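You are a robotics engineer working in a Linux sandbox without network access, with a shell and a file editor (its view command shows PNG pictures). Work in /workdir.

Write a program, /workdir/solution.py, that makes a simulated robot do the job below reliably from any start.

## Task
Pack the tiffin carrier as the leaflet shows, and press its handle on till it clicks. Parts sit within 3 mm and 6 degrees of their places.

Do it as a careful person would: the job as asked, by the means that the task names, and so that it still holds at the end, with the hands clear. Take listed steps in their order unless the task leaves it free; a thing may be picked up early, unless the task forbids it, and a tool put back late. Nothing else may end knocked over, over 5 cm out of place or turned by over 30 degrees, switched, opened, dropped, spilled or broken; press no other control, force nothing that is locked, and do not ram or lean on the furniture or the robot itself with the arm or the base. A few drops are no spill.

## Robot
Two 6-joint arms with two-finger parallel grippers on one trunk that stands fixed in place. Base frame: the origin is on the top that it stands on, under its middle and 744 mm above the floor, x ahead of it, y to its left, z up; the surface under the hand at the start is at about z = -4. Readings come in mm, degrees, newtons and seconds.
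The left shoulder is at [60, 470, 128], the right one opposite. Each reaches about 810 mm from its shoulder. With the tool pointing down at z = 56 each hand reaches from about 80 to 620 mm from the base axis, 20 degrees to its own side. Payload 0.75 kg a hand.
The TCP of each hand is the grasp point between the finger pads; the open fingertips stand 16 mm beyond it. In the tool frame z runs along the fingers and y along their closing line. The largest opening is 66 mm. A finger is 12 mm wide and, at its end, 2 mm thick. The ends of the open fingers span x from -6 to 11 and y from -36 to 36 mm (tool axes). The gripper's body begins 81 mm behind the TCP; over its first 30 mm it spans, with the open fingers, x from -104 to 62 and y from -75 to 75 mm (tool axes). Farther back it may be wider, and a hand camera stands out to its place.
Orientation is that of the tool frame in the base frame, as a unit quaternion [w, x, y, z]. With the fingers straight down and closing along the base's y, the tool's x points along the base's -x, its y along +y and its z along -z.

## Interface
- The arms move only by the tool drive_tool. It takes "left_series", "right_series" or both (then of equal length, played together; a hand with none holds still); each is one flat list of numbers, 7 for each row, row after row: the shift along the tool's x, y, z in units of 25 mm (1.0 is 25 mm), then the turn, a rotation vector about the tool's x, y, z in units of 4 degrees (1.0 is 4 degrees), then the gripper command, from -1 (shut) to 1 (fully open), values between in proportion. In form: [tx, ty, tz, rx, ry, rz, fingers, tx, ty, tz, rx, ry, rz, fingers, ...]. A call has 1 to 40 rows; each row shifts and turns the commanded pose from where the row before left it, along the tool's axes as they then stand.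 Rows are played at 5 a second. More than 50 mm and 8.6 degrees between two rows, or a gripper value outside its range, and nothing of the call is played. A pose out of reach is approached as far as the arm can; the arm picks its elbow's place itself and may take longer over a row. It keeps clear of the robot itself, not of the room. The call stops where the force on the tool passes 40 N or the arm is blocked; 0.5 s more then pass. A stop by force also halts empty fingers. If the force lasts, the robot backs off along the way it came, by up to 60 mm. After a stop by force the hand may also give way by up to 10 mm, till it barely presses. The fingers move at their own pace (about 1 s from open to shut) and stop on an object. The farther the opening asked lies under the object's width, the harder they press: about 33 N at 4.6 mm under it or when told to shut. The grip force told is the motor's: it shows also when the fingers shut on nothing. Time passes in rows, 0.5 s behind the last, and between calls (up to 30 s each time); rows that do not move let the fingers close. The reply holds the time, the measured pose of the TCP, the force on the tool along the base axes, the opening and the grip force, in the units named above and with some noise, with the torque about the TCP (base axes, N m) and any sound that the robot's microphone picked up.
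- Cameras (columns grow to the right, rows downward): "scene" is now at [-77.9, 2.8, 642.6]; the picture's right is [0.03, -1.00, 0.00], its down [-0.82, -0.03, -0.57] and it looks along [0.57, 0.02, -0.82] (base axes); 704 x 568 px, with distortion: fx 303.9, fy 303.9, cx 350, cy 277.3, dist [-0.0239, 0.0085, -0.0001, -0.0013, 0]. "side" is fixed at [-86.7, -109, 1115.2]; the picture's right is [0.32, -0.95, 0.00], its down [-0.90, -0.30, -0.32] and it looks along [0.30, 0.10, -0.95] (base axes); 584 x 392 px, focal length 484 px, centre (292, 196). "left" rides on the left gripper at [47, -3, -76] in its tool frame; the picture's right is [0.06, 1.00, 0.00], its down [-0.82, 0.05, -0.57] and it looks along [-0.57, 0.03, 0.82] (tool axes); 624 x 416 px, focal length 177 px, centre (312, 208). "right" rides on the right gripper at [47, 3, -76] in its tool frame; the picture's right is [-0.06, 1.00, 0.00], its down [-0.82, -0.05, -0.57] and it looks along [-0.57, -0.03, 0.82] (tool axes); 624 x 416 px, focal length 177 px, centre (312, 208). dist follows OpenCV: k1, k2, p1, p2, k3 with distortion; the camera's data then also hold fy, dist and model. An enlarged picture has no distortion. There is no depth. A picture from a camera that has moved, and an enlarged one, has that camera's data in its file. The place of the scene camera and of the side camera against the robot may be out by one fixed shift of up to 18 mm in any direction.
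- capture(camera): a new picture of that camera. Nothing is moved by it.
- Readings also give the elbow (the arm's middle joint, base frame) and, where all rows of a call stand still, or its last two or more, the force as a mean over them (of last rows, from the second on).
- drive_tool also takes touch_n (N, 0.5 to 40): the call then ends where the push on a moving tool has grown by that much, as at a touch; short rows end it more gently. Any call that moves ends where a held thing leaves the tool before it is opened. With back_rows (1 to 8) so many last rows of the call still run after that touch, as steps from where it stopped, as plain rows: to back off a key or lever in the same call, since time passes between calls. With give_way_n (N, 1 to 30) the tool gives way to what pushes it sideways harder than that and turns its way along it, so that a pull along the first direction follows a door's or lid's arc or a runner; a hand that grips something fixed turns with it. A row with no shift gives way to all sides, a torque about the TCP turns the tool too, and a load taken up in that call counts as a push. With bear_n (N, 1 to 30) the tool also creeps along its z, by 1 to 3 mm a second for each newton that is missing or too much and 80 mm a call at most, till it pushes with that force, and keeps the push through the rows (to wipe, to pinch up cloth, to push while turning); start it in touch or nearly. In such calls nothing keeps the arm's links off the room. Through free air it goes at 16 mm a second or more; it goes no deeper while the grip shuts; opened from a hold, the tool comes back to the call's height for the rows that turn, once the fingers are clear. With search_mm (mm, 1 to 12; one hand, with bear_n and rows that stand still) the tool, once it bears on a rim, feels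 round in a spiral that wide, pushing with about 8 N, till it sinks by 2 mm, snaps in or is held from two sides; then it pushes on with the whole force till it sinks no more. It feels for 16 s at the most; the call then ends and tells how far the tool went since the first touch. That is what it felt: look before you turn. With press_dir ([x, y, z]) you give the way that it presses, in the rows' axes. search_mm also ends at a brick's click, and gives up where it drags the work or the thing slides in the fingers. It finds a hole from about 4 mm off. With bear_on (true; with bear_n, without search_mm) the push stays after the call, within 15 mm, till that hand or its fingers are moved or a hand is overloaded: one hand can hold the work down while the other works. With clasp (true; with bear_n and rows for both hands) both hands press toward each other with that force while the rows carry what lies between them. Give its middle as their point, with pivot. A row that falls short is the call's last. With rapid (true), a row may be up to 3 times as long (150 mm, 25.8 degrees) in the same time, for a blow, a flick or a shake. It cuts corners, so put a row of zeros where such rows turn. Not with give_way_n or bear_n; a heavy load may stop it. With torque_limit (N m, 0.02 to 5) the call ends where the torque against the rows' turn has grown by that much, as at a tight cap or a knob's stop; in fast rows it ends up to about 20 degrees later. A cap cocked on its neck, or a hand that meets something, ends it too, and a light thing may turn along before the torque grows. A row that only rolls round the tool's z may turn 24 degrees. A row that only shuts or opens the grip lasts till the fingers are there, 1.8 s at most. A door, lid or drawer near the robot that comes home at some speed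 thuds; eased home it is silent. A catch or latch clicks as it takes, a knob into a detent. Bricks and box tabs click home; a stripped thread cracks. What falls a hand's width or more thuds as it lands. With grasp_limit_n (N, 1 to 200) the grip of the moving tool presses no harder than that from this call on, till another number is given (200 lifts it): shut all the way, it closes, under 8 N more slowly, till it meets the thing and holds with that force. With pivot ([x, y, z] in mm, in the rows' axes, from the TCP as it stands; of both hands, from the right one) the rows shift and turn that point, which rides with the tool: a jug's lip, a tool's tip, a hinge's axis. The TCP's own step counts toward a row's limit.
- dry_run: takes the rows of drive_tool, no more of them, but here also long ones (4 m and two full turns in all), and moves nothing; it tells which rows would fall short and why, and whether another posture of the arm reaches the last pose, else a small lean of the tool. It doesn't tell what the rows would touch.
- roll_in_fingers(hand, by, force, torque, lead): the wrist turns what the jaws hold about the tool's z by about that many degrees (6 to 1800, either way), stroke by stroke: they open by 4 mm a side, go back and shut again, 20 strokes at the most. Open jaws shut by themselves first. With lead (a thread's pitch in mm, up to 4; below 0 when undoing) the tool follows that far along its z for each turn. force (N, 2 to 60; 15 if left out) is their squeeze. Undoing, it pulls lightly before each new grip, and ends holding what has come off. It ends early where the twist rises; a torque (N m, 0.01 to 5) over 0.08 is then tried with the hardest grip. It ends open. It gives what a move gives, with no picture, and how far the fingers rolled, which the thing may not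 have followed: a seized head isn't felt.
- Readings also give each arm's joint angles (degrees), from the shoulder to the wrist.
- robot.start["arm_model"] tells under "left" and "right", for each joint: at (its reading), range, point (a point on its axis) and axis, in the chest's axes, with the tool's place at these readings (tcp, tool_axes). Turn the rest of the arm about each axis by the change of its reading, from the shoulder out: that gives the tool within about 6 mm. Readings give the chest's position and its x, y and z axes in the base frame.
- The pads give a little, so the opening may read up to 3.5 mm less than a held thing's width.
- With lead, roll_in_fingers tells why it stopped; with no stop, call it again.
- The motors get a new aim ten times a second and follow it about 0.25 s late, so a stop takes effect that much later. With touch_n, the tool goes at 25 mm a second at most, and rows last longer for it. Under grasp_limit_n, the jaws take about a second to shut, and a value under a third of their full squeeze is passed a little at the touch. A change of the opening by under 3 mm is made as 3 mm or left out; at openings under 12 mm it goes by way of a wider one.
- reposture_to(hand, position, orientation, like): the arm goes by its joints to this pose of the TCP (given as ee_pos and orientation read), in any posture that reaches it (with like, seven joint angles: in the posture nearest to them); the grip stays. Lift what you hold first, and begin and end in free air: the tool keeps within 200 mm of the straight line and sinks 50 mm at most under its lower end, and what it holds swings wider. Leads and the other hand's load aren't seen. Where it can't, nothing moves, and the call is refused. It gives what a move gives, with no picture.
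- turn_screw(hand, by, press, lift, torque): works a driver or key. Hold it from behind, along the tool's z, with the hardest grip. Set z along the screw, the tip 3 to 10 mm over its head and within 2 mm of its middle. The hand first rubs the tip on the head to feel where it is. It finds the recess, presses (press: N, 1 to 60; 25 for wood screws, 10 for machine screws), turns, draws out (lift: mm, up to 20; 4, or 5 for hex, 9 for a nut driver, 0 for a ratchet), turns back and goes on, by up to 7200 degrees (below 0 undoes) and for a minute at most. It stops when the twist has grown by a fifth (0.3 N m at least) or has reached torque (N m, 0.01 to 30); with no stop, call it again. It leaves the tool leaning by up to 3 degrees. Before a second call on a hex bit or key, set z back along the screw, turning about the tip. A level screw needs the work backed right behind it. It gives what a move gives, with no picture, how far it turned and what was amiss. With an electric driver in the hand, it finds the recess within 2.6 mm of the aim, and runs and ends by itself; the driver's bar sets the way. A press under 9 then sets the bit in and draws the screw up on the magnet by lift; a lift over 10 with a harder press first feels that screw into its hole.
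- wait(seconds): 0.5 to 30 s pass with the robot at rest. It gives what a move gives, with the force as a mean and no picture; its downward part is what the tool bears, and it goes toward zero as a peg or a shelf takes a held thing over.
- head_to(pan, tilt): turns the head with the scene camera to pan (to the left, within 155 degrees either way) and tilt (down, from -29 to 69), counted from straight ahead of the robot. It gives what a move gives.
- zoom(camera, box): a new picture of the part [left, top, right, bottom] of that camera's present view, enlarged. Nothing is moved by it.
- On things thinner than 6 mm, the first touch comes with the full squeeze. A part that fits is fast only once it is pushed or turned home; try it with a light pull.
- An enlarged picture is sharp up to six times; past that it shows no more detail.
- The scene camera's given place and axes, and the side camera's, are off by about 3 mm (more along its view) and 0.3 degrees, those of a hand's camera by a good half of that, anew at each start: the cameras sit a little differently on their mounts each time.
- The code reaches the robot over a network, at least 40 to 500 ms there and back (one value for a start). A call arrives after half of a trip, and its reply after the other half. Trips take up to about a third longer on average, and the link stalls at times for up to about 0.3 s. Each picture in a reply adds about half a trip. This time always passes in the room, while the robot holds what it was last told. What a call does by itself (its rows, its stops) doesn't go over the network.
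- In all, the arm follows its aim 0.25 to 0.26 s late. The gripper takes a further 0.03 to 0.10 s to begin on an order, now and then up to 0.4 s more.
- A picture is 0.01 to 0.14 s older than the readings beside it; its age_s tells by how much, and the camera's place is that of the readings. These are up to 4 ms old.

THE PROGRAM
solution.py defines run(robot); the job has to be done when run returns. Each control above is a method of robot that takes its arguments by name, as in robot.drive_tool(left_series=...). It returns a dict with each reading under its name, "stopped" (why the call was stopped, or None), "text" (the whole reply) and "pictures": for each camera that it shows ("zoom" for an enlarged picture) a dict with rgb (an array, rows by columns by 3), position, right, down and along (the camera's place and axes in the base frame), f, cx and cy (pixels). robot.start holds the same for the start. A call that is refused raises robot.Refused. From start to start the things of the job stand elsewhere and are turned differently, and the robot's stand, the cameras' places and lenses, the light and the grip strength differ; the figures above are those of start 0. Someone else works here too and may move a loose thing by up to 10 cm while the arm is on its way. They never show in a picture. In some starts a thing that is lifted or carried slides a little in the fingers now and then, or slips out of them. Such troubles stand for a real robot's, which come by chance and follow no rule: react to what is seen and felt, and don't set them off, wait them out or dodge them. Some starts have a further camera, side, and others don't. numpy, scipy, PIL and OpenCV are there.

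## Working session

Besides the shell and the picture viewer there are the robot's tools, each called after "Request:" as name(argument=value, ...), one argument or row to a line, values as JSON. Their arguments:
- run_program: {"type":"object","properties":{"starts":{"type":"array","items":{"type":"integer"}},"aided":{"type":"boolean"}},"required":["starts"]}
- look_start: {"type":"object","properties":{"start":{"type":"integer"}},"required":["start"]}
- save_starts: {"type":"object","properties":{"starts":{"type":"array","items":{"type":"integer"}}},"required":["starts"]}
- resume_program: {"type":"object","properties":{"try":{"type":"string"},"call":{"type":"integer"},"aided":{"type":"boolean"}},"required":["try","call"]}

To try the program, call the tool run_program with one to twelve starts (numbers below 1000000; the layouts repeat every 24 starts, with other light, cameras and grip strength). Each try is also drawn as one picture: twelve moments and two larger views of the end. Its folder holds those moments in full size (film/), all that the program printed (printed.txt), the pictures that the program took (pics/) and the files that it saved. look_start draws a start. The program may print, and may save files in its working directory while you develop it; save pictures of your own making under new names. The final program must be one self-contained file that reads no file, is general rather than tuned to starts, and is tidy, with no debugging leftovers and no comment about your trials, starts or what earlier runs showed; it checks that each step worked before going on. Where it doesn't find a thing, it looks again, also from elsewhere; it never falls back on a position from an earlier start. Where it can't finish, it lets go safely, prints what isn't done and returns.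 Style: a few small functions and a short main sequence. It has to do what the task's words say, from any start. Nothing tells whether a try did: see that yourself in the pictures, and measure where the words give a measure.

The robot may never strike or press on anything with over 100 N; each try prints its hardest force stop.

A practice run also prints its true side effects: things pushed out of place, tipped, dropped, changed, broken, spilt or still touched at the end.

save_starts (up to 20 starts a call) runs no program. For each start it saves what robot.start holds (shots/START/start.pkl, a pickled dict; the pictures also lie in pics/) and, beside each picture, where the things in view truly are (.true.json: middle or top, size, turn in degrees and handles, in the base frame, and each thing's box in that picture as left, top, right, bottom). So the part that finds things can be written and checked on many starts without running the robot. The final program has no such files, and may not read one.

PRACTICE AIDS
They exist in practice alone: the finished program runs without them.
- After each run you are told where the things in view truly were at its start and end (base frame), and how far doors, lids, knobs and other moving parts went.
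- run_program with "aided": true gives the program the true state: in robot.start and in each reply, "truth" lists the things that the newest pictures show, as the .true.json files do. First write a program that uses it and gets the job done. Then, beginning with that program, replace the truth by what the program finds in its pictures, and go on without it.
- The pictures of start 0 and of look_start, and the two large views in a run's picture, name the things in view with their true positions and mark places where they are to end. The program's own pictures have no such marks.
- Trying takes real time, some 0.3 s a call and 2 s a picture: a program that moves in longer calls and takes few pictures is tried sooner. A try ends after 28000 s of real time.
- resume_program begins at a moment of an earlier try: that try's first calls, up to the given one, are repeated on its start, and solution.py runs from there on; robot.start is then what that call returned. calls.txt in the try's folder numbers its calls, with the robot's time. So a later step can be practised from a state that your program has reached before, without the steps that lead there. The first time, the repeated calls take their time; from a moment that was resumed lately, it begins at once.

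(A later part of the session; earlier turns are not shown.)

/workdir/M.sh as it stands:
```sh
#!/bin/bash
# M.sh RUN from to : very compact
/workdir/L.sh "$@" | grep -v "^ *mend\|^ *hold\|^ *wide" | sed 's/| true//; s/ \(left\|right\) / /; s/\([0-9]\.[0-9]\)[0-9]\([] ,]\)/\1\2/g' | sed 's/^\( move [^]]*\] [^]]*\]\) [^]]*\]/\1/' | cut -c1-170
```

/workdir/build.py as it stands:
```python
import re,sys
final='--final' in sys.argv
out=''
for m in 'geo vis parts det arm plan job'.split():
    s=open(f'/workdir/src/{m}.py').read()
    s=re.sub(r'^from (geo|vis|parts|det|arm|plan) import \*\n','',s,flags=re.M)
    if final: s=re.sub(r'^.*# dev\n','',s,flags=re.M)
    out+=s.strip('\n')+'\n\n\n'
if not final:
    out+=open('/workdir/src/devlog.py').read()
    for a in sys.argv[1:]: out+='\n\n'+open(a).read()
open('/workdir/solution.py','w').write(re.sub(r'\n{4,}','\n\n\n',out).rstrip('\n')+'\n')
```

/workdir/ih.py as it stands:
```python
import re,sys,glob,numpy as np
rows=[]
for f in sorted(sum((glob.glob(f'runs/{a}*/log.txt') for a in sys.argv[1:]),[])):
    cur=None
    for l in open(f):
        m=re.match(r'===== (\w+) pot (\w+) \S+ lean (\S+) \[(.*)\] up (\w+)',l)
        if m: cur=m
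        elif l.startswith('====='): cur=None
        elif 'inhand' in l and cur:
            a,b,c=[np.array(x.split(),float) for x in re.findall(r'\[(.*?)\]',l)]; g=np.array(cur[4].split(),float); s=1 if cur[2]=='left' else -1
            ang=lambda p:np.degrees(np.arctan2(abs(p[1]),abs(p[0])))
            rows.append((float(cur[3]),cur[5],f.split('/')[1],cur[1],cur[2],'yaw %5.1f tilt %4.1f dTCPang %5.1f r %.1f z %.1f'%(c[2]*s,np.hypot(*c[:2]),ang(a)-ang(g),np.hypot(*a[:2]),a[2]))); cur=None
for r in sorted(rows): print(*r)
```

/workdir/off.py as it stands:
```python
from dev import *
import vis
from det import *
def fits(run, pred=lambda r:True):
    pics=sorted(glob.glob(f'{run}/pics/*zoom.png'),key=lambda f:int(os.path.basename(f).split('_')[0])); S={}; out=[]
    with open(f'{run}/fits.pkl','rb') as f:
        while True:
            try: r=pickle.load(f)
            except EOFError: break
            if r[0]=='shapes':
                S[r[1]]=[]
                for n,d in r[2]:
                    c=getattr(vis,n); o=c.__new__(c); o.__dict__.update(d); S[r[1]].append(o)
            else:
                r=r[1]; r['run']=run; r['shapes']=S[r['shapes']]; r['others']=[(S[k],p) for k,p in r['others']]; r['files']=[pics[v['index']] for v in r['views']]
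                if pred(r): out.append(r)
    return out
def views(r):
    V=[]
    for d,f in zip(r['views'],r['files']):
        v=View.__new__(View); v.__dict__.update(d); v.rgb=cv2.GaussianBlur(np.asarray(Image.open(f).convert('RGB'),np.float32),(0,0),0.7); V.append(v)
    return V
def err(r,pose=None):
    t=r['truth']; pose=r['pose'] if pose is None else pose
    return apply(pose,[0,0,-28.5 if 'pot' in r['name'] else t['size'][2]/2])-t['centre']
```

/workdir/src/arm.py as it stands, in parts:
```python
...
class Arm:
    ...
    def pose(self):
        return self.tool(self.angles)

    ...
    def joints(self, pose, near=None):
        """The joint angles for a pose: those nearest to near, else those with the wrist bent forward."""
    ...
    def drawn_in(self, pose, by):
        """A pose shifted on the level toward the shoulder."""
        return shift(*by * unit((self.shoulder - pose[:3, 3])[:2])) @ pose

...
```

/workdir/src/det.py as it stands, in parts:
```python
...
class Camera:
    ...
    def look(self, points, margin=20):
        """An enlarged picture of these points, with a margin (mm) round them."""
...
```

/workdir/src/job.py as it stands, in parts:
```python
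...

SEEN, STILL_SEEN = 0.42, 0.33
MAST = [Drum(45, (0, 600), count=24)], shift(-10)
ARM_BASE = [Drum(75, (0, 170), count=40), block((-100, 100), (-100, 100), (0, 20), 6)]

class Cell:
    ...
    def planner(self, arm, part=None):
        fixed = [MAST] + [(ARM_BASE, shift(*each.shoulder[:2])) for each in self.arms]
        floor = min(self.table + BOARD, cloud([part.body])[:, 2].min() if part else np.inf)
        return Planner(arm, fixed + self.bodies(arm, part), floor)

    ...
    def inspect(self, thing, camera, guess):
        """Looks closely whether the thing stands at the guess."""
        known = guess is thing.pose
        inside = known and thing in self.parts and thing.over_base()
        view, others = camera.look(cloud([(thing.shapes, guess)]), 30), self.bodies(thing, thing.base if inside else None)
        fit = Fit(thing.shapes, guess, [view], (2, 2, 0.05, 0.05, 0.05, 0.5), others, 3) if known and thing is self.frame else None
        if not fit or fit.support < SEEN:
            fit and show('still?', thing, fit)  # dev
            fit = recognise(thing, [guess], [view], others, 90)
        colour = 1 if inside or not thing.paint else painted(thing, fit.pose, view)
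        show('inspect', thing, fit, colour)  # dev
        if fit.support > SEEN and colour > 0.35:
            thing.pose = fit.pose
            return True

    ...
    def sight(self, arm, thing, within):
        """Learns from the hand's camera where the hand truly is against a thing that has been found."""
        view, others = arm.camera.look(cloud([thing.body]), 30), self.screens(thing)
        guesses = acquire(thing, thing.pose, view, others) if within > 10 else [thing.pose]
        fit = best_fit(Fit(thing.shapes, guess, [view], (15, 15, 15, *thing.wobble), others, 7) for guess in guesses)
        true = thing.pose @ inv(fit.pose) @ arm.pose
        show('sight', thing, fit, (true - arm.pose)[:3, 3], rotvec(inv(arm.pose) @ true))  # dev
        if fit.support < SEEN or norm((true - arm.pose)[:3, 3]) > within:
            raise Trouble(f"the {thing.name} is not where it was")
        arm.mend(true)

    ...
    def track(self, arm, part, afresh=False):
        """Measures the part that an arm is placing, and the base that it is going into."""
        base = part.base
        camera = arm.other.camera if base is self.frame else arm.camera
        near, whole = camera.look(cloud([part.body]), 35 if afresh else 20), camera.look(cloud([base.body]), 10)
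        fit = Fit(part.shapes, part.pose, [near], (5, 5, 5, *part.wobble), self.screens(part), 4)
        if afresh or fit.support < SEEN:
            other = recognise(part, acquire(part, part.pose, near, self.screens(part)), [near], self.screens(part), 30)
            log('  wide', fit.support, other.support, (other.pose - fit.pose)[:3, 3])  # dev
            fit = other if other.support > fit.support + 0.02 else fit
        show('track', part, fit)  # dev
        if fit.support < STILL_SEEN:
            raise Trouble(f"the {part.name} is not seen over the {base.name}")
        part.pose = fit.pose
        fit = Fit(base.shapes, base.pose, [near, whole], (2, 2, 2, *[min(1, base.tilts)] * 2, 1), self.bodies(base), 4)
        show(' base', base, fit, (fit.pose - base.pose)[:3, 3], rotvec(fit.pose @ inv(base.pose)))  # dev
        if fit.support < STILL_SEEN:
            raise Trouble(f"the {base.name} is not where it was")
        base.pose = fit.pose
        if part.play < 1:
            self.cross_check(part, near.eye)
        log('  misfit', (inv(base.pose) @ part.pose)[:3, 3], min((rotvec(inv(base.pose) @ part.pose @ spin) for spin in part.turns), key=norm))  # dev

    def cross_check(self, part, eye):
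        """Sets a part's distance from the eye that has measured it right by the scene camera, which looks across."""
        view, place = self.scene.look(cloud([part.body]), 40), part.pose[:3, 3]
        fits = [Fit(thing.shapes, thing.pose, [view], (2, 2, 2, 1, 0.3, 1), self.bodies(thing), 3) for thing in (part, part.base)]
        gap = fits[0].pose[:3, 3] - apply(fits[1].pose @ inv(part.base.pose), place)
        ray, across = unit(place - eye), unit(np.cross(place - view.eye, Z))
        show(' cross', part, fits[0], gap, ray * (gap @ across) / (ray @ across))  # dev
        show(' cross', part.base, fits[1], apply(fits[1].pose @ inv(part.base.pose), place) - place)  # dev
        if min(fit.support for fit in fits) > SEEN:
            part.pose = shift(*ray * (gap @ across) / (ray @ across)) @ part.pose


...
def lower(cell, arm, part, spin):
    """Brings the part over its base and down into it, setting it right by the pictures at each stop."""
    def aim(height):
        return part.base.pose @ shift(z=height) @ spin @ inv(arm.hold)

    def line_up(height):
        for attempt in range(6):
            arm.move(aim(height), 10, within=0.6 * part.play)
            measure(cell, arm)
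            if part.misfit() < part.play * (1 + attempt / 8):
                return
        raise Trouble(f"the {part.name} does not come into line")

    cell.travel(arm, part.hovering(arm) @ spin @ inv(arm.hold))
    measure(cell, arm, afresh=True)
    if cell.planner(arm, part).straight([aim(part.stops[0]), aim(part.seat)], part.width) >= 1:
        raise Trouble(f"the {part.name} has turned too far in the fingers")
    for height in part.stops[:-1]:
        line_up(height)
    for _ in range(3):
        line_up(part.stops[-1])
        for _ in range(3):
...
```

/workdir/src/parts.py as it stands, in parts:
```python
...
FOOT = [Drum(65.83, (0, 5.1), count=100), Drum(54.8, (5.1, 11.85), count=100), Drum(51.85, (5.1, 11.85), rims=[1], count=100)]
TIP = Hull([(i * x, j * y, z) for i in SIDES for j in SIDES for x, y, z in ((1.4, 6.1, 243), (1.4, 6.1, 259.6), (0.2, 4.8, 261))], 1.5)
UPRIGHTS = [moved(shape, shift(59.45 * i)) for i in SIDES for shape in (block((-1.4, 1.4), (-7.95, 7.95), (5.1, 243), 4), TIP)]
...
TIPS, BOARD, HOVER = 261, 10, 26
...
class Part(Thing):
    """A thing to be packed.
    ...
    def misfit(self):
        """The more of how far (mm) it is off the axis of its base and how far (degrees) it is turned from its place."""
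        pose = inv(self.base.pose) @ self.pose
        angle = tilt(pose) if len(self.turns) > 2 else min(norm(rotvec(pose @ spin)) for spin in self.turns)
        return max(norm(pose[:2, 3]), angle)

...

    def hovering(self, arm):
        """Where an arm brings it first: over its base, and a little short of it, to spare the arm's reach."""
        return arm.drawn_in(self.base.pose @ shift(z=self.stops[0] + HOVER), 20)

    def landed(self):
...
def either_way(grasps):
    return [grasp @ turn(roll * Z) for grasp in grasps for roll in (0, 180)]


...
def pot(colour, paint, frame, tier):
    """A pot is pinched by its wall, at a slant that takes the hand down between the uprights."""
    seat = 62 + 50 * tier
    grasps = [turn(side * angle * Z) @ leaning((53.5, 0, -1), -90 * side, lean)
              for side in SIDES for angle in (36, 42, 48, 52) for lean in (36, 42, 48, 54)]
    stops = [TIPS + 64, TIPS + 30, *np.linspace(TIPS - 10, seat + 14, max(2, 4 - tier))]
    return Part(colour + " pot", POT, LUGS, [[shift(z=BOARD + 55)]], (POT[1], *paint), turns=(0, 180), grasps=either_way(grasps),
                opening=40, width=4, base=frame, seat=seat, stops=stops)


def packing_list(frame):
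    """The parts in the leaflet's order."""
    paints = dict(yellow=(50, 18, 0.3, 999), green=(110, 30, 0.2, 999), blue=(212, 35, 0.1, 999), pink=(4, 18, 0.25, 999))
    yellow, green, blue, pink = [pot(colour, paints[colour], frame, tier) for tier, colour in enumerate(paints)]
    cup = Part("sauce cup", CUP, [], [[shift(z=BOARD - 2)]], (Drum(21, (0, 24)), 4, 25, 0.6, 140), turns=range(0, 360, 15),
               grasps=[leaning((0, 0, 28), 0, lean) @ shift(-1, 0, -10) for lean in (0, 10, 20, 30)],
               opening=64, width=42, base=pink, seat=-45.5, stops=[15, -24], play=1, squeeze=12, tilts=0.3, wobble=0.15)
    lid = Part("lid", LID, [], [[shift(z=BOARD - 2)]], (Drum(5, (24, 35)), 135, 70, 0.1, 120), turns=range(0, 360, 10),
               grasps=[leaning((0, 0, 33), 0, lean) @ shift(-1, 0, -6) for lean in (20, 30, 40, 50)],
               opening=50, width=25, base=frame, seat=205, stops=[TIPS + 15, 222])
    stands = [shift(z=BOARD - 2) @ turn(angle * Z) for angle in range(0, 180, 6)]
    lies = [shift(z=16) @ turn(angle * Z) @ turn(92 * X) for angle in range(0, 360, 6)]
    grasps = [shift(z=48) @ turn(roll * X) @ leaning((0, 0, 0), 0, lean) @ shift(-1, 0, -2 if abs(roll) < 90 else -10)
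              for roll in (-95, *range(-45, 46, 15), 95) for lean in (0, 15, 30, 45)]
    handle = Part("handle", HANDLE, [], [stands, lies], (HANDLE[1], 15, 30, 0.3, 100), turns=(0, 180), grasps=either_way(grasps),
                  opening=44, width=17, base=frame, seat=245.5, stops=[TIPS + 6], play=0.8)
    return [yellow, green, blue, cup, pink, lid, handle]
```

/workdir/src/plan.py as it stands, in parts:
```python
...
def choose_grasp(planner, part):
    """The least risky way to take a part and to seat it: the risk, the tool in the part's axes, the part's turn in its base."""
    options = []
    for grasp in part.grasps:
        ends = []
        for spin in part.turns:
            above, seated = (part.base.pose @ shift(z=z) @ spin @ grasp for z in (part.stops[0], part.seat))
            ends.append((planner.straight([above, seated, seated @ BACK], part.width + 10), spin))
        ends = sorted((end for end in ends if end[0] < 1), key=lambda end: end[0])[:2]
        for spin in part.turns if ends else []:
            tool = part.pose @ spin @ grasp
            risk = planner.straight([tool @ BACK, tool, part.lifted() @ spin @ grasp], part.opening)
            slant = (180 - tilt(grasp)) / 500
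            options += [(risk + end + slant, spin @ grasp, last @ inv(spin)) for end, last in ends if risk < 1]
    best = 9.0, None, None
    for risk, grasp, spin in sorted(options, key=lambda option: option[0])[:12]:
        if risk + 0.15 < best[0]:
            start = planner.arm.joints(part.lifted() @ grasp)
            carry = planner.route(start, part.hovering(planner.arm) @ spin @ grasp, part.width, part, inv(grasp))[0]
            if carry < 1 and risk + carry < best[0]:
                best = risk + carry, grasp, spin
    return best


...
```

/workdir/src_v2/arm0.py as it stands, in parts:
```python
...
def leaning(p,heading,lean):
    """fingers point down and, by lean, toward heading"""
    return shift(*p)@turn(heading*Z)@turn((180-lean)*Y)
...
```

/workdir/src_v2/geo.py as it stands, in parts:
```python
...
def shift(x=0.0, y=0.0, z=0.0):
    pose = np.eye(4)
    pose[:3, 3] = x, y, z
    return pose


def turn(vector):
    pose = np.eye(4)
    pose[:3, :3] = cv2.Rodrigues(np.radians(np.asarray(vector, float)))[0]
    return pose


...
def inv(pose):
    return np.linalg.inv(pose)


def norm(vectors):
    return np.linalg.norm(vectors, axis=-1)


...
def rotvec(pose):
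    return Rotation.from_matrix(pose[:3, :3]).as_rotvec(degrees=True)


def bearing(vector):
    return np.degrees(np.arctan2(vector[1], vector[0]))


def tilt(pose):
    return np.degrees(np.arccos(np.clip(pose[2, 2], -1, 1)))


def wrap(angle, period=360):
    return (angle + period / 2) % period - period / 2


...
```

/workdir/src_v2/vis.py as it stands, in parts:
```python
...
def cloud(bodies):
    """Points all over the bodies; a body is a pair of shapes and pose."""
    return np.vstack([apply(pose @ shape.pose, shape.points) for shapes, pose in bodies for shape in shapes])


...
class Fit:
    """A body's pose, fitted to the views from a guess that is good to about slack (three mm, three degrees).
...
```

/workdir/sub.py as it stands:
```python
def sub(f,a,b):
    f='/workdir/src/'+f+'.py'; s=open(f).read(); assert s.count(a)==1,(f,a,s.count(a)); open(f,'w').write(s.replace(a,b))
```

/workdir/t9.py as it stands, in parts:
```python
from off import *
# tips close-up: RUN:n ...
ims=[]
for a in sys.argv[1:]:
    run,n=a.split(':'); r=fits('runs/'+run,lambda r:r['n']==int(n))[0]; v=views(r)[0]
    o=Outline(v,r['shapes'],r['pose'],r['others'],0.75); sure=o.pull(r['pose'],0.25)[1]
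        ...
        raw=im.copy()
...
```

```bash
cd /workdir && export OMP_NUM_THREADS=1 && python3 - <<'EOF'
from sub import sub
sub('parts','''    def hovering(self, arm):
        """Where an arm brings it first: over its base, and a little short of it, to spare the arm's reach."""
        return arm.drawn_in(self.base.pose @ shift(z=self.stops[0] + HOVER), 20)
''','''    def aim(self, arm, grasp, height=None):
        """The tool's pose that holds it at a height over its base, or else hovering just short of it.

        Well above the tips, its turn is free; there it is turned to spare an arm that is near the end of its reach.
        """
        if height is None:
            return arm.drawn_in(self.aim(arm, grasp, self.stops[0] + HOVER), 15)
        place = self.base.pose @ shift(z=height)
        tool = place @ grasp
        leeway = max(0, height - TIPS - 30) / 3 * np.clip((55 - arm.joints(tool)[2]) / 20, 0, 1)
        askew = wrap(bearing(tool[:3, 3] - arm.shoulder) - bearing(tool[:3, 2]))
        return place @ turn(np.clip(askew, -leeway, leeway) * Z) @ grasp
''')
sub('parts','''        angle = tilt(pose) if len(self.turns) > 2 else min(norm(rotvec(pose @ spin)) for spin in self.turns)
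        return max(norm(pose[:2, 3]), angle)''','''        keyed = len(self.turns) == 2 and pose[2, 3] < TIPS + 50
        return max(norm(pose[:2, 3]), min(norm(rotvec(pose @ spin)) for spin in self.turns) if keyed else tilt(pose))''')
sub('plan','''(part.base.pose @ shift(z=z) @ spin @ grasp for z in''','''(part.aim(planner.arm, spin @ grasp, z) for z in''')
sub('plan','part.hovering(planner.arm) @ spin @ grasp','part.aim(planner.arm, spin @ grasp)')
sub('job','''    def aim(height):
        return part.base.pose @ shift(z=height) @ spin @ inv(arm.hold)''','''    def aim(height=None):
        return part.aim(arm, spin @ inv(arm.hold), height)''')
sub('job','part.hovering(arm) @ spin @ inv(arm.hold))','aim())')
sub('parts','''    grasps = [turn(side * angle * Z) @ leaning((53.5, 0, -1), -90 * side, lean)
              for side in SIDES for angle in (36, 42, 48, 52) for lean in (36, 42, 48, 54)]''','''    grasps = [turn(side * angle * Z) @ leaning((53.5, side * behind, -1), -90 * side, lean) @ turn(roll * Z)
              for side, angle, lean in product(SIDES, (36, 42, 48, 52), (36, 42, 48, 54)) for roll, behind in ((0, 1.5), (180, 5))]''')
sub('parts','turns=(0, 180), grasps=either_way(grasps),\n                opening=40','turns=(0, 180), grasps=grasps,\n                opening=40')
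sub('parts','-2 if abs(roll) < 90 else -10)','-2 if abs(roll) < 80 else -10.5)')
sub('parts','(-95, *range(-45, 46, 15), 95)','(-95, -85, *range(-45, 46, 15), 85, 95)')
sub('parts','opening=44, width=17','opening=38, width=17')
sub('parts','(0.2, 4.8, 261))','(0, 4.8, 261.1))')
# frame on the table, close-ups
sub('job','(2, 2, 0.05, 0.05, 0.05, 0.5), others, 3)','ON_TABLE, others, 3)')
sub('job','SEEN, STILL_SEEN = 0.42, 0.33\n','SEEN, STILL_SEEN = 0.42, 0.33\nON_TABLE, NEARBY = (2, 2, 0.001, 0.001, 0.001, 0.7), (2, 2, 2, 1, 1, 1)\n')
sub('job','(2, 2, 2, *[min(1, base.tilts)] * 2, 1)','ON_TABLE if base is self.frame else NEARBY')
sub('job','''        true = thing.pose @ inv(fit.pose) @ arm.pose
''','''        if thing is self.frame and within < 10:
            views = [arm.camera.look(cloud([(shapes, fit.pose)]), 10) for shapes in (UPRIGHTS[1::2], FOOT)]
            fit = Fit(thing.shapes, fit.pose, views, (15, 15, 15, *thing.wobble), others, 4)
        true = thing.pose @ inv(fit.pose) @ arm.pose
''')
sub('job','for fit in fits) > SEEN:','for fit in fits) > STILL_SEEN:')
EOF
python3 -c "
import sys; sys.path.insert(0,'src')
from parts import *
print(len(TIP.creases), np.unique(TIP.creases[:,2].round(1),return_counts=True))"
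(python3 t3.py 3 7 13 > a.txt 2>&1 &  python3 t3.py 18 22 4 > b.txt 2>&1; wait); cat a.txt b.txt; ./M.sh 016_start27 "===== pink" "TROUBLE" | head -8;  ./M.sh 016_start47 "===== green" "CHECKP" | grep -v "base frame" | cut -c1-130| head -70
```

```text
98 (array([243. , 244. , 245.5, 246.9, 248.4, 249.8, 251.3, 252.8, 254.2,
       255.7, 257.1, 258.6, 259.6, 260. , 260.7, 261.1]), array([20,  4,  4,  4,  4,  4,  4,  4,  4,  4,  4,  4, 20,  4,  4,  6]))
3 yell 0.50 L48 4s | gree 0.64 L54 1s | blue 0.34 L36 2s | sauc 0.41 L0 2s | pink 0.70 L48 1s | lid 0.27 L30 3s | hand 0.35 L47 1s
7 yell 1.16/9.00 L48 5s | gree 0.48 L42 3s | blue 0.42 L48 1s | sauc 0.44 L0 2s | pink 0.34 L36 2s | lid 0.47 L50 1s | hand 0.28 L33 2s
13 yell 0.39 L48 3s | gree 0.77 L54 1s | blue 0.38 L36 3s | sauc 0.41 L0 2s | pink 1.51/9.00 L48 7s | lid 0.38 L30 2s | hand 0.39 L52 1s
18 yell 0.41 L54 3s | gree 0.72 L54 1s | blue 0.33 L36 2s | sauc 0.41 L0 2s | pink 0.56 L54 1s | lid 0.34 L30 2s | hand 0.33 L52 1s
22 yell 0.41 L54 2s | gree 0.39 L48 2s | blue 0.50 L54 1s | sauc 0.42 L0 2s | pink 0.54 L42 2s | lid 0.43 L50 1s | hand 0.38 L85 1s
4 yell 0.58 L36 3s | gree 0.60 L48 2s | blue 0.36 L36 3s | sauc 0.42 L0 2s | pink 0.38 L48 1s | lid 0.32 L20 3s | hand 0.70 L94 1s
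===== pink pot 0.7 lean 54.0 [-35.8 39.7 -1] up True
travel [336.8 -240.4 376.8] risk 0.1 [-0.2 -19.7 97.0 1.4 102.2 0.2] [28.8 -17.1 87.5 24.0 81.1 -39.5]
#108 sight frame sup 0.6 [(554, 0.68)] [-2.8 0.8 1.4] [0.3 0.4 0.4]  [381 -70 121] -84.0 0 err [15.2 -2.3 1] 0.3
travel [295.8 333.7 96.5] risk 0.2 [0.1 -17.3 93.2 -0.9 103.9 0.2] [3.4 -20.4 155.5 -73.5 53.2 123.3]
#109 sight pink pot sup 0.7 [(340, 0.75)] [-4.1 -4.5 2.6] [-0.5 -0.2 -0.5]  [354 304 29] -110.0 0 err [16.8 0.9 -3.3] -0.7
 move [0.9 0.1 1.0] [0.3 -0.2 0.2] [-7.0, 3.9, 3.0]
#110 sight pink pot sup 0.6 [(276, 0.66)] [0.1 1.2 0.1] [0.2 -0 0.1]  [354 304 29] -110.0 0 err [12.9 -4 -0.7] 0.4
 move [-0.7 1 -0.2] [0.0 -0.0 -0.1] [-6.5, 4.2, 4.1]
===== green pot 0.5 lean 48.0 [-39.7 35.8 -1] up True
travel [306.3 -210.9 371.4] risk 0.1 [-0.7 -17.0 92.6 1.6 104.7 -0.1] [40.6 -18.7 87.5 14.6 76.8 -23.3]
#42 sight frame sup 0.6 [(654, 0.61)] [-0.7 -2.9 4.3] [0.1 -0.7 -0.2]  [373 -48 123] -90.0 0 err [6.4 -4.1 -12.8] -0.1
travel [355.3 175.9 98.3] risk 0.1 [4.7 -14.5 91.5 -0.9 103.2 4.5] [-37.4 -5.1 135.8 -77.9 11.4 87.5]
#43 sight green pot sup 0.7 [(298, 0.76)] [4.6 -0.9 0.5] [0.5 0.1 0.1]  [420 171 31] -100.0 0 err [5 -1.8 -7.5] 0.2
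 move [0.3 -1.6 1.3] [0.4 -0.6 -0.5] [-3.8, 5.5, 0.4]
#44 sight green pot sup 0.7 [(271, 0.72)] [-0.7 0.8 -0.8] [0.3 0.1 0.2]  [420 171 31] -100.0 0 err [10 -4 -6.4] 0.1
 move [-1.3 1.0 -1.8] [-0.1 0.2 0.1] [-4.5, 6.4, 2.4]
 move [-0.8 -0.3 -1.4] [-0.3 0.3 0.0] [-5.5, 6.1, 1.5]
 move [-1.1 0.6 -9.4] [0.8 0.7 -0.3] [0.3, -1.2, -8.4]
 move [-0.3 0.0 -0.5] [0.3 0.4 0.0] [-0.4, -1.8, -9.0]
#45 sight frame sup 0.5 [(651, 0.6)] [3.2 3.9 1.2] [-0.2 0.7 -0.2]  [373 -48 123] -90.0 0 err [7.3 -6 -5.1] -0.3
travel [335.1 -75.7 335.2] risk 0.0 [-41.3 -1.5 122.7 -34.6 13.7 40.2] [-69.5 23.6 48.0 22.3 65.3 -29.7]
#46 track green pot sup 0.6 [(269, 0.65)]  [358 -37 310] -93.0 12 err [10.1 -3.9 -5.1] -0.6
 misfit [-13.9 -19.1 346.4] [9.3 -7.0 -3.1]
 inhand [-41.0 28.6 1.5] [-5.6 -0.8 -4.9] [-7.5 -8.3 -2.9]
TROUBLE the green pot has turned too far in the fingers
 move [-3.0 3.3 -7.6] [0.1 -0.0 -0.0] [0.7, -3.8, 1.6]
#48 inspect leaflet sup 0.5 [(346, 0.59)] 1  [620 -12 125] -90.0 0 err [-33.7 -6.9 -18.3] -87.5
travel [393.8 132.2 138.8] risk 0.5 [-68.6 39.0 15.9 16.0 90.9 -21.8] [-42.6 1.5 112.6 -7.9 29.2 11.7]
 move [0.4 -2.7 2.7] [-0.4 -0.0 -0.4] [0.2, 0.2, 5.2]
 move [1.0 -0.4 1.7] [0.2 -0.1 -0.1] [7.4, -6.8, -2.9]
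 move [-0.0 0.2 -1.4] [0.3 -0.1 0.4] [7.5, -6.4, -1.9]
travel [330 470 300] risk 0.1 [-41.1 -3.1 124.6 -12.0 21.8 16.8] [3.0 -16.1 92.2 0.4 103.4 2.8]
travel [330 -470 300] risk 0.1 [41.7 -19.1 87.8 13.5 76.7 -22.8] [1.4 -18.2 94.2 -0.2 103.6 1.5]
#49 inspect frame sup 0.6 [(714, 0.67)] 1  [373 -48 123] -90.0 0 err [8.3 -4.6 -6.2] -0.1
#50 inspect green pot sup 0.7 [(368, 0.72)] 0.7854991  [429 171 31] -102.0 0 err [8.5 -3.6 -7.3] -0.3
===== green pot 0.5 lean 48.0 [-39.7 35.8 -1] up True
travel [306.1 -211.2 371.2] risk 0.1 [0.7 -18.2 94.4 0.6 103.4 0.9] [40.8 -19.6 89.4 14.5 75.7 -22.9]
#51 sight frame sup 0.6 [(653, 0.61)] [-0.2 -0.0 0.5] [0.0 0.0 0.1]  [373 -48 123] -90.0 0 err [8.4 -4.3 -6.7] 0.1
travel [363.9 178.4 98.4] risk 0.1 [4.8 -16.0 92.5 -0.8 103.4 4.4] [-36.2 -4.5 135.1 -79.2 13.3 90.7]
#52 sight green pot sup 0.7 [(307, 0.76)] [-0.0 -0.8 0.5] [-0.2 -0.0 -0.0]  [429 171 31] -102.0 0 err [8.2 -3.1 -8] -0.6
 move [0.5 0.3 -0.3] [0.3 -0.0 0.1] [-4.6, 6.2, 1.3]
#53 sight green pot sup 0.7 [(265, 0.72)] [-0.2 0.4 -0.2] [0.1 0.0 0.1]  [429 171 31] -102.0 0 err [8.7 -3.9 -6.9] -0.1
 move [1.0 1.0 -1.5] [0.2 -0.0 0.0] [-5.1, 5.3, 4.4]
 move [0.0 -1.2 -1.1] [-0.2 -0.1 -0.1] [-1.8, 1.5, 4.1]
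 move [-1.2 -0.7 -2.6] [0.0 0.4 -0.1] [3.6, -3.6, -2.3]
 move [-4.5 -0.7 -6.2] [0.2 0.8 -0.5] [-1.6, -2.3, -7.4]
 move [0.5 0.6 0.3] [-0.0 0.1 0.0] [0.9, -0.8, -7.4]
#54 sight frame sup 0.5 [(652, 0.58)] [0.4 0.7 -0.3] [-0.0 0.1 -0.1]  [373 -48 123] -90.0 0 err [8.2 -5 -5.6] -0.2
travel [335.5 -75.9 333.9] risk 0.0 [-39.1 -0.4 121.8 -43.6 15.7 51.8] [-69.3 23.8 47.7 21.5 65.5 -28.9]
#55 track green pot sup 0.6 [(246, 0.65)]  [349 -31 313] -81.0 2 err [10.8 -3.4 -6.1] 0.2
 misfit [-17.5 -23.7 349.2] [1.2 -0.8 9.1]
 inhand [-39.2 33.1 -4.4] [-10.5 3.4 -0.1] [-1.5 -0.4 9.3]
 move [-0.0 0 0.5] [0.1 0.2 0.6] [1.4, -3.6, 3.2]
#57 track green pot sup 0.6 [(257, 0.62)]  [372 -49 288] -89.0 0 err [10.1 -2.9 -5.7] -0.2
 misfit [0.9 -0.9 324.8] [0.0 0.3 0.7]
 inhand [-38.4 33.0 -3.5] [-0.1 -0.7 -0.7] [0.0 -0.1 0.1]
 move [1.8 2.4 11.5] [-0.8 -0.9 0.0] [6.1, -13.3, 8.8]
 move [0.8 -0.3 -10.2] [0.8 0.4 -0.2] [0.9, 1.9, 1.4]
 move [0.7 0.3 -4.3] [0.6 0.4 0.4] [1.3, 2.5, -8.3]
#59 track green pot sup 0.6 [(262, 0.65)]  [381 -55 251] -99.0 12 err [10.3 -3.5 -5.9] 0.0
 misfit [-0.0 4.0 287.6] [9.6 -8.2 -10.1]
 inhand [-39.4 31.5 -3.2] [3.6 -3.6 0.2] [-8.3 -9.9 -8.7]
 move [-4.2 -0.8 1.2] [-0.5 -0.3 -0.8] [-4.5, 9.5, -6.6]
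 move [-3.3 1.0 -2.0] [0.0 -0.0 -0.5] [0.4, -3.8, -0.4]
 move [-2.4 1.0 -1.2] [-0.0 -0.0 -0.3] [-4.1, 7.7, -6.1]
#61 track green pot sup 0.6 [(239, 0.62)]  [370 -47 250] -88.0 1 err [10.4 -3.4 -6.4] 0.0
 misfit [-1.8 -0.4 286.2] [-0.3 -0.0 0.4]
 inhand [-42.4 32.1 -0.4] [-0.0 3.3 -3.2] [-0.4 0.1 0.5]
 move [-0.3 2.3 -1.8] [-0.1 0.1 0.3] [-1.1, -0.4, -2.4]
 move [-0.3 2.5 -1.9] [0.1 -0.1 -0.2] [0.0, -1.5, 0.1]
 move [-0.3 2.5 -1.9] [0.1 -0.1 -0.2] [-0.9, 0.5, -1.3]
#63 track green pot sup 0.6 [(241, 0.62)]  [371 -47 253] -89.0 0 err [10 -2.6 -6.6] 0.4
 misfit [-1.4 2.8 289.9] [0.0 0.2 2.5]
 inhand [-42.6 32.1 -0.5] [-0.0 0.1 -0.0] [-0.0 0.1 0.1]
 move [1.2 -1.3 -7.6] [0.8 0.3 0.3] [8.5, -18.3, 4.2]
 move [-0.2 -0.2 -0.2] [-0.1 -0.0 -0.1] [9.5, -20.4, 5.9]
#65 track green pot sup 0.6 [(243, 0.63)]  [368 -50 254] -91.0 0 err [9.7 -3 -6.2] -0.4
 misfit [1.9 -0.4 291.2] [0.1 -0.0 -0.2]
```

```bash
cd /workdir
python3 build.py; python3 -c "import solution"
```

```text
(no output)
```

Request:
run_program(
  starts=[37,31,33,34,36,41,42,35],
  aided=true,
)

```text
start 37: the program ran to its end; ended at 620 s after 395 calls; force stops 0; side effects: none; picture: runs/017_start37/film.png
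truly, at the start (base frame, mm): tiffin frame middle [402.0, -83.0, 123.0], turned -93.0 degrees; yellow tiffin pot middle [260.0, -521.0, 31.0], turned 133.0 degrees; green tiffin pot middle [419.0, 140.0, 31.0], turned -103.0 degrees; blue tiffin pot middle [445.0, -352.0, 31.0], turned 7.0 degrees; pink tiffin pot middle [265.0, 334.0, 31.0], turned 102.0 degrees; chilli sauce cup middle [446.0, 282.0, 19.0], turned 32.0 degrees; tiffin lid middle [125.0, -294.0, 16.0], turned -91.0 degrees; carrying handle middle [264.0, 156.0, 31.0], turned -13.0 degrees; tiffin parts board middle [351.0, 223.0, -3.0], turned -103.0 degrees; tiffin parts board middle [341.0, -370.0, -3.0], turned -76.0 degrees; tiffin leaflet middle [614.0, -53.0, 125.0], turned -90.0 degrees
truly, at the end (base frame, mm): tiffin frame middle [402.0, -83.0, 123.0], turned -94.0 degrees; yellow tiffin pot middle [404.0, -83.0, 26.0], turned -94.0 degrees; green tiffin pot middle [403.0, -84.0, 76.0], turned -94.0 degrees; blue tiffin pot middle [403.0, -83.0, 126.0], turned 87.0 degrees; pink tiffin pot middle [403.0, -84.0, 176.0], turned 86.0 degrees; chilli sauce cup middle [403.0, -83.0, 176.0], turned -151.0 degrees; tiffin lid middle [403.0, -83.0, 215.0], turned 86.0 degrees; carrying handle middle [402.0, -83.0, 264.0], turned 86.0 degrees; tiffin parts board middle [341.0, -370.0, -3.0], turned -76.0 degrees; tiffin parts board middle [351.0, 223.0, -3.0], turned -103.0 degrees
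The tiffin carrier is packed, and its handle has clicked.

start 31: the program ran to its end; ended at 588 s after 407 calls; force stops 0; side effects: none; picture: runs/017_start31/film.png
truly, at the start (base frame, mm): tiffin frame middle [393.0, 67.0, 128.0], turned -73.0 degrees; yellow tiffin pot middle [274.0, -378.0, 36.0], turned -98.0 degrees; green tiffin pot middle [391.0, 307.0, 36.0], turned -105.0 degrees; blue tiffin pot middle [469.0, -260.0, 36.0], turned -136.0 degrees; pink tiffin pot middle [234.0, 530.0, 36.0], turned -140.0 degrees; chilli sauce cup middle [388.0, 467.0, 24.0], turned -50.0 degrees; tiffin lid middle [202.0, -150.0, 25.0], turned -95.0 degrees; carrying handle middle [236.0, 328.0, 36.0], turned -15.0 degrees; tiffin parts board middle [377.0, -209.0, 2.0], turned -72.0 degrees; tiffin parts board middle [326.0, 392.0, 2.0], turned -105.0 degrees
truly, at the end (base frame, mm): tiffin frame middle [392.0, 70.0, 128.0], turned -73.0 degrees; yellow tiffin pot middle [392.0, 70.0, 30.0], turned 108.0 degrees; green tiffin pot middle [393.0, 68.0, 80.0], turned -73.0 degrees; blue tiffin pot middle [393.0, 69.0, 130.0], turned -73.0 degrees; pink tiffin pot middle [393.0, 70.0, 180.0], turned 107.0 degrees; chilli sauce cup middle [392.0, 69.0, 181.0], turned -138.0 degrees; tiffin lid middle [392.0, 71.0, 220.0], turned 160.0 degrees; carrying handle middle [392.0, 70.0, 269.0], turned -73.0 degrees; tiffin parts board middle [326.0, 392.0, 2.0], turned -105.0 degrees; tiffin parts board middle [377.0, -209.0, 2.0], turned -72.0 degrees
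The tiffin carrier is packed, and its handle has clicked.

start 33: the program ran to its end; ended at 640 s after 409 calls; force stops 0; side effects: none; picture: runs/017_start33/film.png
truly, at the start (base frame, mm): tiffin frame middle [350.0, 22.0, 130.0], turned -94.0 degrees; yellow tiffin pot middle [223.0, -376.0, 38.0], turned -50.0 degrees; green tiffin pot middle [403.0, 212.0, 38.0], turned -101.0 degrees; blue tiffin pot middle [400.0, -368.0, 38.0], turned 92.0 degrees; pink tiffin pot middle [320.0, 413.0, 38.0], turned -96.0 degrees; chilli sauce cup middle [423.0, 398.0, 27.0], turned -86.0 degrees; tiffin lid middle [186.0, -196.0, 28.0], turned 127.0 degrees; carrying handle middle [247.0, 223.0, 38.0], turned -11.0 degrees; tiffin parts board middle [332.0, 293.0, 5.0], turned -101.0 degrees; tiffin leaflet middle [602.0, 49.0, 132.0], turned -88.0 degrees; tiffin parts board middle [332.0, -302.0, 5.0], turned -85.0 degrees
truly, at the end (base frame, mm): tiffin frame middle [349.0, 23.0, 130.0], turned -95.0 degrees; yellow tiffin pot middle [350.0, 24.0, 33.0], turned 85.0 degrees; green tiffin pot middle [349.0, 23.0, 83.0], turned -95.0 degrees; blue tiffin pot middle [349.0, 24.0, 133.0], turned 86.0 degrees; pink tiffin pot middle [350.0, 24.0, 183.0], turned 85.0 degrees; chilli sauce cup middle [349.0, 24.0, 184.0], turned 60.0 degrees; tiffin lid middle [350.0, 22.0, 223.0], turned -7.0 degrees; carrying handle middle [349.0, 23.0, 271.0], turned -94.0 degrees; tiffin parts board middle [332.0, -302.0, 5.0], turned -85.0 degrees; tiffin parts board middle [332.0, 293.0, 5.0], turned -101.0 degrees
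The tiffin carrier is packed, and its handle has clicked.

start 34: the program ran to its end; ended at 641 s after 363 calls; force stops 0; side effects: none; picture: runs/017_start34/film.png
truly, at the start (base frame, mm): tiffin frame middle [376.0, 60.0, 122.0], turned -70.0 degrees; yellow tiffin pot middle [427.0, -310.0, 30.0], turned -164.0 degrees; green tiffin pot middle [415.0, 290.0, 30.0], turned -102.0 degrees; blue tiffin pot middle [431.0, -158.0, 30.0], turned -75.0 degrees; pink tiffin pot middle [295.0, 497.0, 30.0], turned 83.0 degrees; chilli sauce cup middle [496.0, 438.0, 19.0], turned -76.0 degrees; tiffin lid middle [221.0, -257.0, 20.0], turned 113.0 degrees; carrying handle middle [259.0, 302.0, 30.0], turned -12.0 degrees; tiffin parts board middle [365.0, -238.0, -3.0], turned -75.0 degrees; tiffin parts board middle [345.0, 371.0, -3.0], turned -102.0 degrees
truly, at the end (base frame, mm): tiffin frame middle [379.0, 60.0, 122.0], turned -69.0 degrees; yellow tiffin pot middle [379.0, 60.0, 25.0], turned 110.0 degrees; green tiffin pot middle [379.0, 60.0, 75.0], turned -70.0 degrees; blue tiffin pot middle [379.0, 61.0, 125.0], turned -69.0 degrees; pink tiffin pot middle [295.0, 497.0, 30.0], turned 83.0 degrees; chilli sauce cup middle [493.0, 436.0, 19.0], turned -80.0 degrees; tiffin lid middle [221.0, -257.0, 20.0], turned 113.0 degrees; carrying handle middle [259.0, 302.0, 30.0], turned -12.0 degrees; tiffin parts board middle [345.0, 371.0, -3.0], turned -102.0 degrees; tiffin parts board middle [365.0, -238.0, -3.0], turned -75.0 degrees
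Setback: the blue pot is not where it was
Setback: the pink pot is not where it was
Setback: the pink pot is not where it was
Setback: the pink pot is not where it was
Setback: the pink pot is not where it was
Setback: the pink pot is not where it was
Not done: still to be packed are the sauce cup, pink pot, lid, handle.

start 36: the program ran to its end; ended at 644 s after 415 calls; force stops 0; side effects: none; picture: runs/017_start36/film.png
truly, at the start (base frame, mm): tiffin frame middle [359.0, -24.0, 130.0], turned -87.0 degrees; yellow tiffin pot middle [337.0, -426.0, 38.0], turned 109.0 degrees; green tiffin pot middle [387.0, 188.0, 38.0], turned -101.0 degrees; blue tiffin pot middle [411.0, -222.0, 38.0], turned -78.0 degrees; pink tiffin pot middle [322.0, 394.0, 38.0], turned -123.0 degrees; chilli sauce cup middle [433.0, 337.0, 26.0], turned 165.0 degrees; tiffin lid middle [159.0, -160.0, 23.0], turned 153.0 degrees; carrying handle middle [231.0, 199.0, 38.0], turned -11.0 degrees; tiffin parts board middle [317.0, 268.0, 4.0], turned -101.0 degrees; tiffin leaflet middle [605.0, -2.0, 132.0], turned -91.0 degrees; tiffin parts board middle [340.0, -298.0, 4.0], turned -78.0 degrees
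truly, at the end (base frame, mm): tiffin frame middle [361.0, -22.0, 130.0], turned -88.0 degrees; yellow tiffin pot middle [362.0, -21.0, 33.0], turned -88.0 degrees; green tiffin pot middle [363.0, -21.0, 83.0], turned -88.0 degrees; blue tiffin pot middle [363.0, -20.0, 133.0], turned -88.0 degrees; pink tiffin pot middle [362.0, -21.0, 183.0], turned 92.0 degrees; chilli sauce cup middle [361.0, -21.0, 183.0], turned -12.0 degrees; tiffin lid middle [361.0, -21.0, 222.0], turned 35.0 degrees; carrying handle middle [361.0, -22.0, 271.0], turned 92.0 degrees; tiffin parts board middle [340.0, -298.0, 4.0], turned -78.0 degrees; tiffin parts board middle [317.0, 268.0, 4.0], turned -101.0 degrees
The tiffin carrier is packed, and its handle has clicked.

start 41: the program ran to its end; ended at 941 s after 493 calls; force stops 0; side effects: none; picture: runs/017_start41/film.png
truly, at the start (base frame, mm): tiffin frame middle [392.0, -62.0, 124.0], turned -86.0 degrees; yellow tiffin pot middle [376.0, -465.0, 32.0], turned -105.0 degrees; green tiffin pot middle [423.0, 162.0, 32.0], turned -99.0 degrees; blue tiffin pot middle [413.0, -266.0, 32.0], turned -74.0 degrees; pink tiffin pot middle [237.0, 355.0, 32.0], turned 125.0 degrees; chilli sauce cup middle [427.0, 286.0, 20.0], turned -137.0 degrees; tiffin lid middle [156.0, -233.0, 18.0], turned 77.0 degrees; carrying handle middle [267.0, 167.0, 32.0], turned -9.0 degrees; tiffin parts board middle [350.0, 240.0, -2.0], turned -99.0 degrees; tiffin parts board middle [348.0, -347.0, -2.0], turned -74.0 degrees; tiffin leaflet middle [627.0, -55.0, 126.0], turned -92.0 degrees
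truly, at the end (base frame, mm): tiffin frame middle [393.0, -62.0, 124.0], turned -86.0 degrees; yellow tiffin pot middle [393.0, -62.0, 27.0], turned -85.0 degrees; green tiffin pot middle [394.0, -62.0, 77.0], turned -86.0 degrees; blue tiffin pot middle [394.0, -61.0, 127.0], turned -86.0 degrees; pink tiffin pot middle [394.0, -60.0, 177.0], turned 94.0 degrees; chilli sauce cup middle [395.0, -60.0, 177.0], turned -61.0 degrees; tiffin lid middle [395.0, -61.0, 216.0], turned -70.0 degrees; carrying handle middle [394.0, -62.0, 266.0], turned -86.0 degrees; tiffin parts board middle [348.0, -347.0, -2.0], turned -74.0 degrees; tiffin parts board middle [350.0, 240.0, -2.0], turned -99.0 degrees
Setback: the handle has not clicked
Setback: the handle has not clicked
Setback: the handle has not clicked
Setback: the handle has not clicked
Setback: the handle has not clicked
Not done: all is packed, but the handle has not clicked.

start 42: the program ran to its end; ended at 871 s after 502 calls; force stops 0; side effects: none; picture: runs/017_start42/film.png
truly, at the start (base frame, mm): tiffin frame middle [409.0, -67.0, 127.0], turned -80.0 degrees; yellow tiffin pot middle [411.0, -481.0, 35.0], turned 168.0 degrees; green tiffin pot middle [417.0, 157.0, 35.0], turned -111.0 degrees; blue tiffin pot middle [440.0, -287.0, 35.0], turned -68.0 degrees; pink tiffin pot middle [298.0, 358.0, 35.0], turned 41.0 degrees; chilli sauce cup middle [432.0, 279.0, 23.0], turned 32.0 degrees; tiffin lid middle [195.0, -303.0, 24.0], turned -44.0 degrees; carrying handle middle [266.0, 195.0, 35.0], turned -21.0 degrees; tiffin parts board middle [362.0, 248.0, 1.0], turned -111.0 degrees; tiffin leaflet middle [621.0, -62.0, 129.0], turned -93.0 degrees;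 tiffin parts board middle [384.0, -375.0, 1.0], turned -68.0 degrees
truly, at the end (base frame, mm): tiffin frame middle [417.0, -54.0, 127.0], turned -68.0 degrees; yellow tiffin pot middle [418.0, -53.0, 30.0], turned 112.0 degrees; green tiffin pot middle [418.0, -53.0, 80.0], turned -68.0 degrees; blue tiffin pot middle [419.0, -54.0, 130.0], turned -68.0 degrees; pink tiffin pot middle [418.0, -54.0, 180.0], turned 112.0 degrees; chilli sauce cup middle [417.0, -54.0, 180.0], turned -154.0 degrees; tiffin lid middle [417.0, -53.0, 219.0], turned -169.0 degrees; carrying handle middle [417.0, -54.0, 268.0], turned -67.0 degrees; tiffin parts board middle [384.0, -375.0, 1.0], turned -68.0 degrees; tiffin parts board middle [362.0, 248.0, 1.0], turned -111.0 degrees
Setback: the frame is not where it was
Setback: the green pot has turned too far in the fingers
Setback: the left arm was stopped: stopped in row 10 (left hand): the held thing left the tool; the commanded pose is now the measured one
Setback: the green pot has turned too far in the fingers
The tiffin carrier is packed, and its handle has clicked.

start 35: the program ran to its end; ended at 675 s after 379 calls; force stops 0; side effects: none; picture: runs/017_start35/film.png
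truly, at the start (base frame, mm): tiffin frame middle [355.0, -95.0, 127.0], turned -97.0 degrees; yellow tiffin pot middle [254.0, -498.0, 35.0], turned 49.0 degrees; green tiffin pot middle [401.0, 122.0, 35.0], turned -101.0 degrees; blue tiffin pot middle [392.0, -299.0, 35.0], turned -82.0 degrees; pink tiffin pot middle [238.0, 319.0, 35.0], turned 71.0 degrees; chilli sauce cup middle [398.0, 239.0, 23.0], turned -124.0 degrees; tiffin lid middle [220.0, -307.0, 24.0], turned 167.0 degrees; carrying handle middle [245.0, 131.0, 35.0], turned -11.0 degrees; tiffin parts board middle [329.0, 202.0, 1.0], turned -101.0 degrees; tiffin leaflet middle [589.0, -66.0, 129.0], turned -89.0 degrees; tiffin parts board middle [317.0, -371.0, 1.0], turned -82.0 degrees
truly, at the end (base frame, mm): tiffin frame middle [354.0, -95.0, 127.0], turned -97.0 degrees; yellow tiffin pot middle [355.0, -94.0, 29.0], turned -96.0 degrees; green tiffin pot middle [354.0, -96.0, 79.0], turned -97.0 degrees; blue tiffin pot middle [354.0, -96.0, 129.0], turned -97.0 degrees; pink tiffin pot middle [354.0, -95.0, 179.0], turned -97.0 degrees; chilli sauce cup middle [355.0, -93.0, 180.0], turned 170.0 degrees; tiffin lid middle [353.0, -94.0, 219.0], turned -139.0 degrees; carrying handle middle [354.0, -95.0, 268.0], turned 83.0 degrees; tiffin parts board middle [317.0, -371.0, 1.0], turned -82.0 degrees; tiffin parts board middle [330.0, 202.0, 1.0], turned -101.0 degrees
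The tiffin carrier is packed, and its handle has clicked.
```

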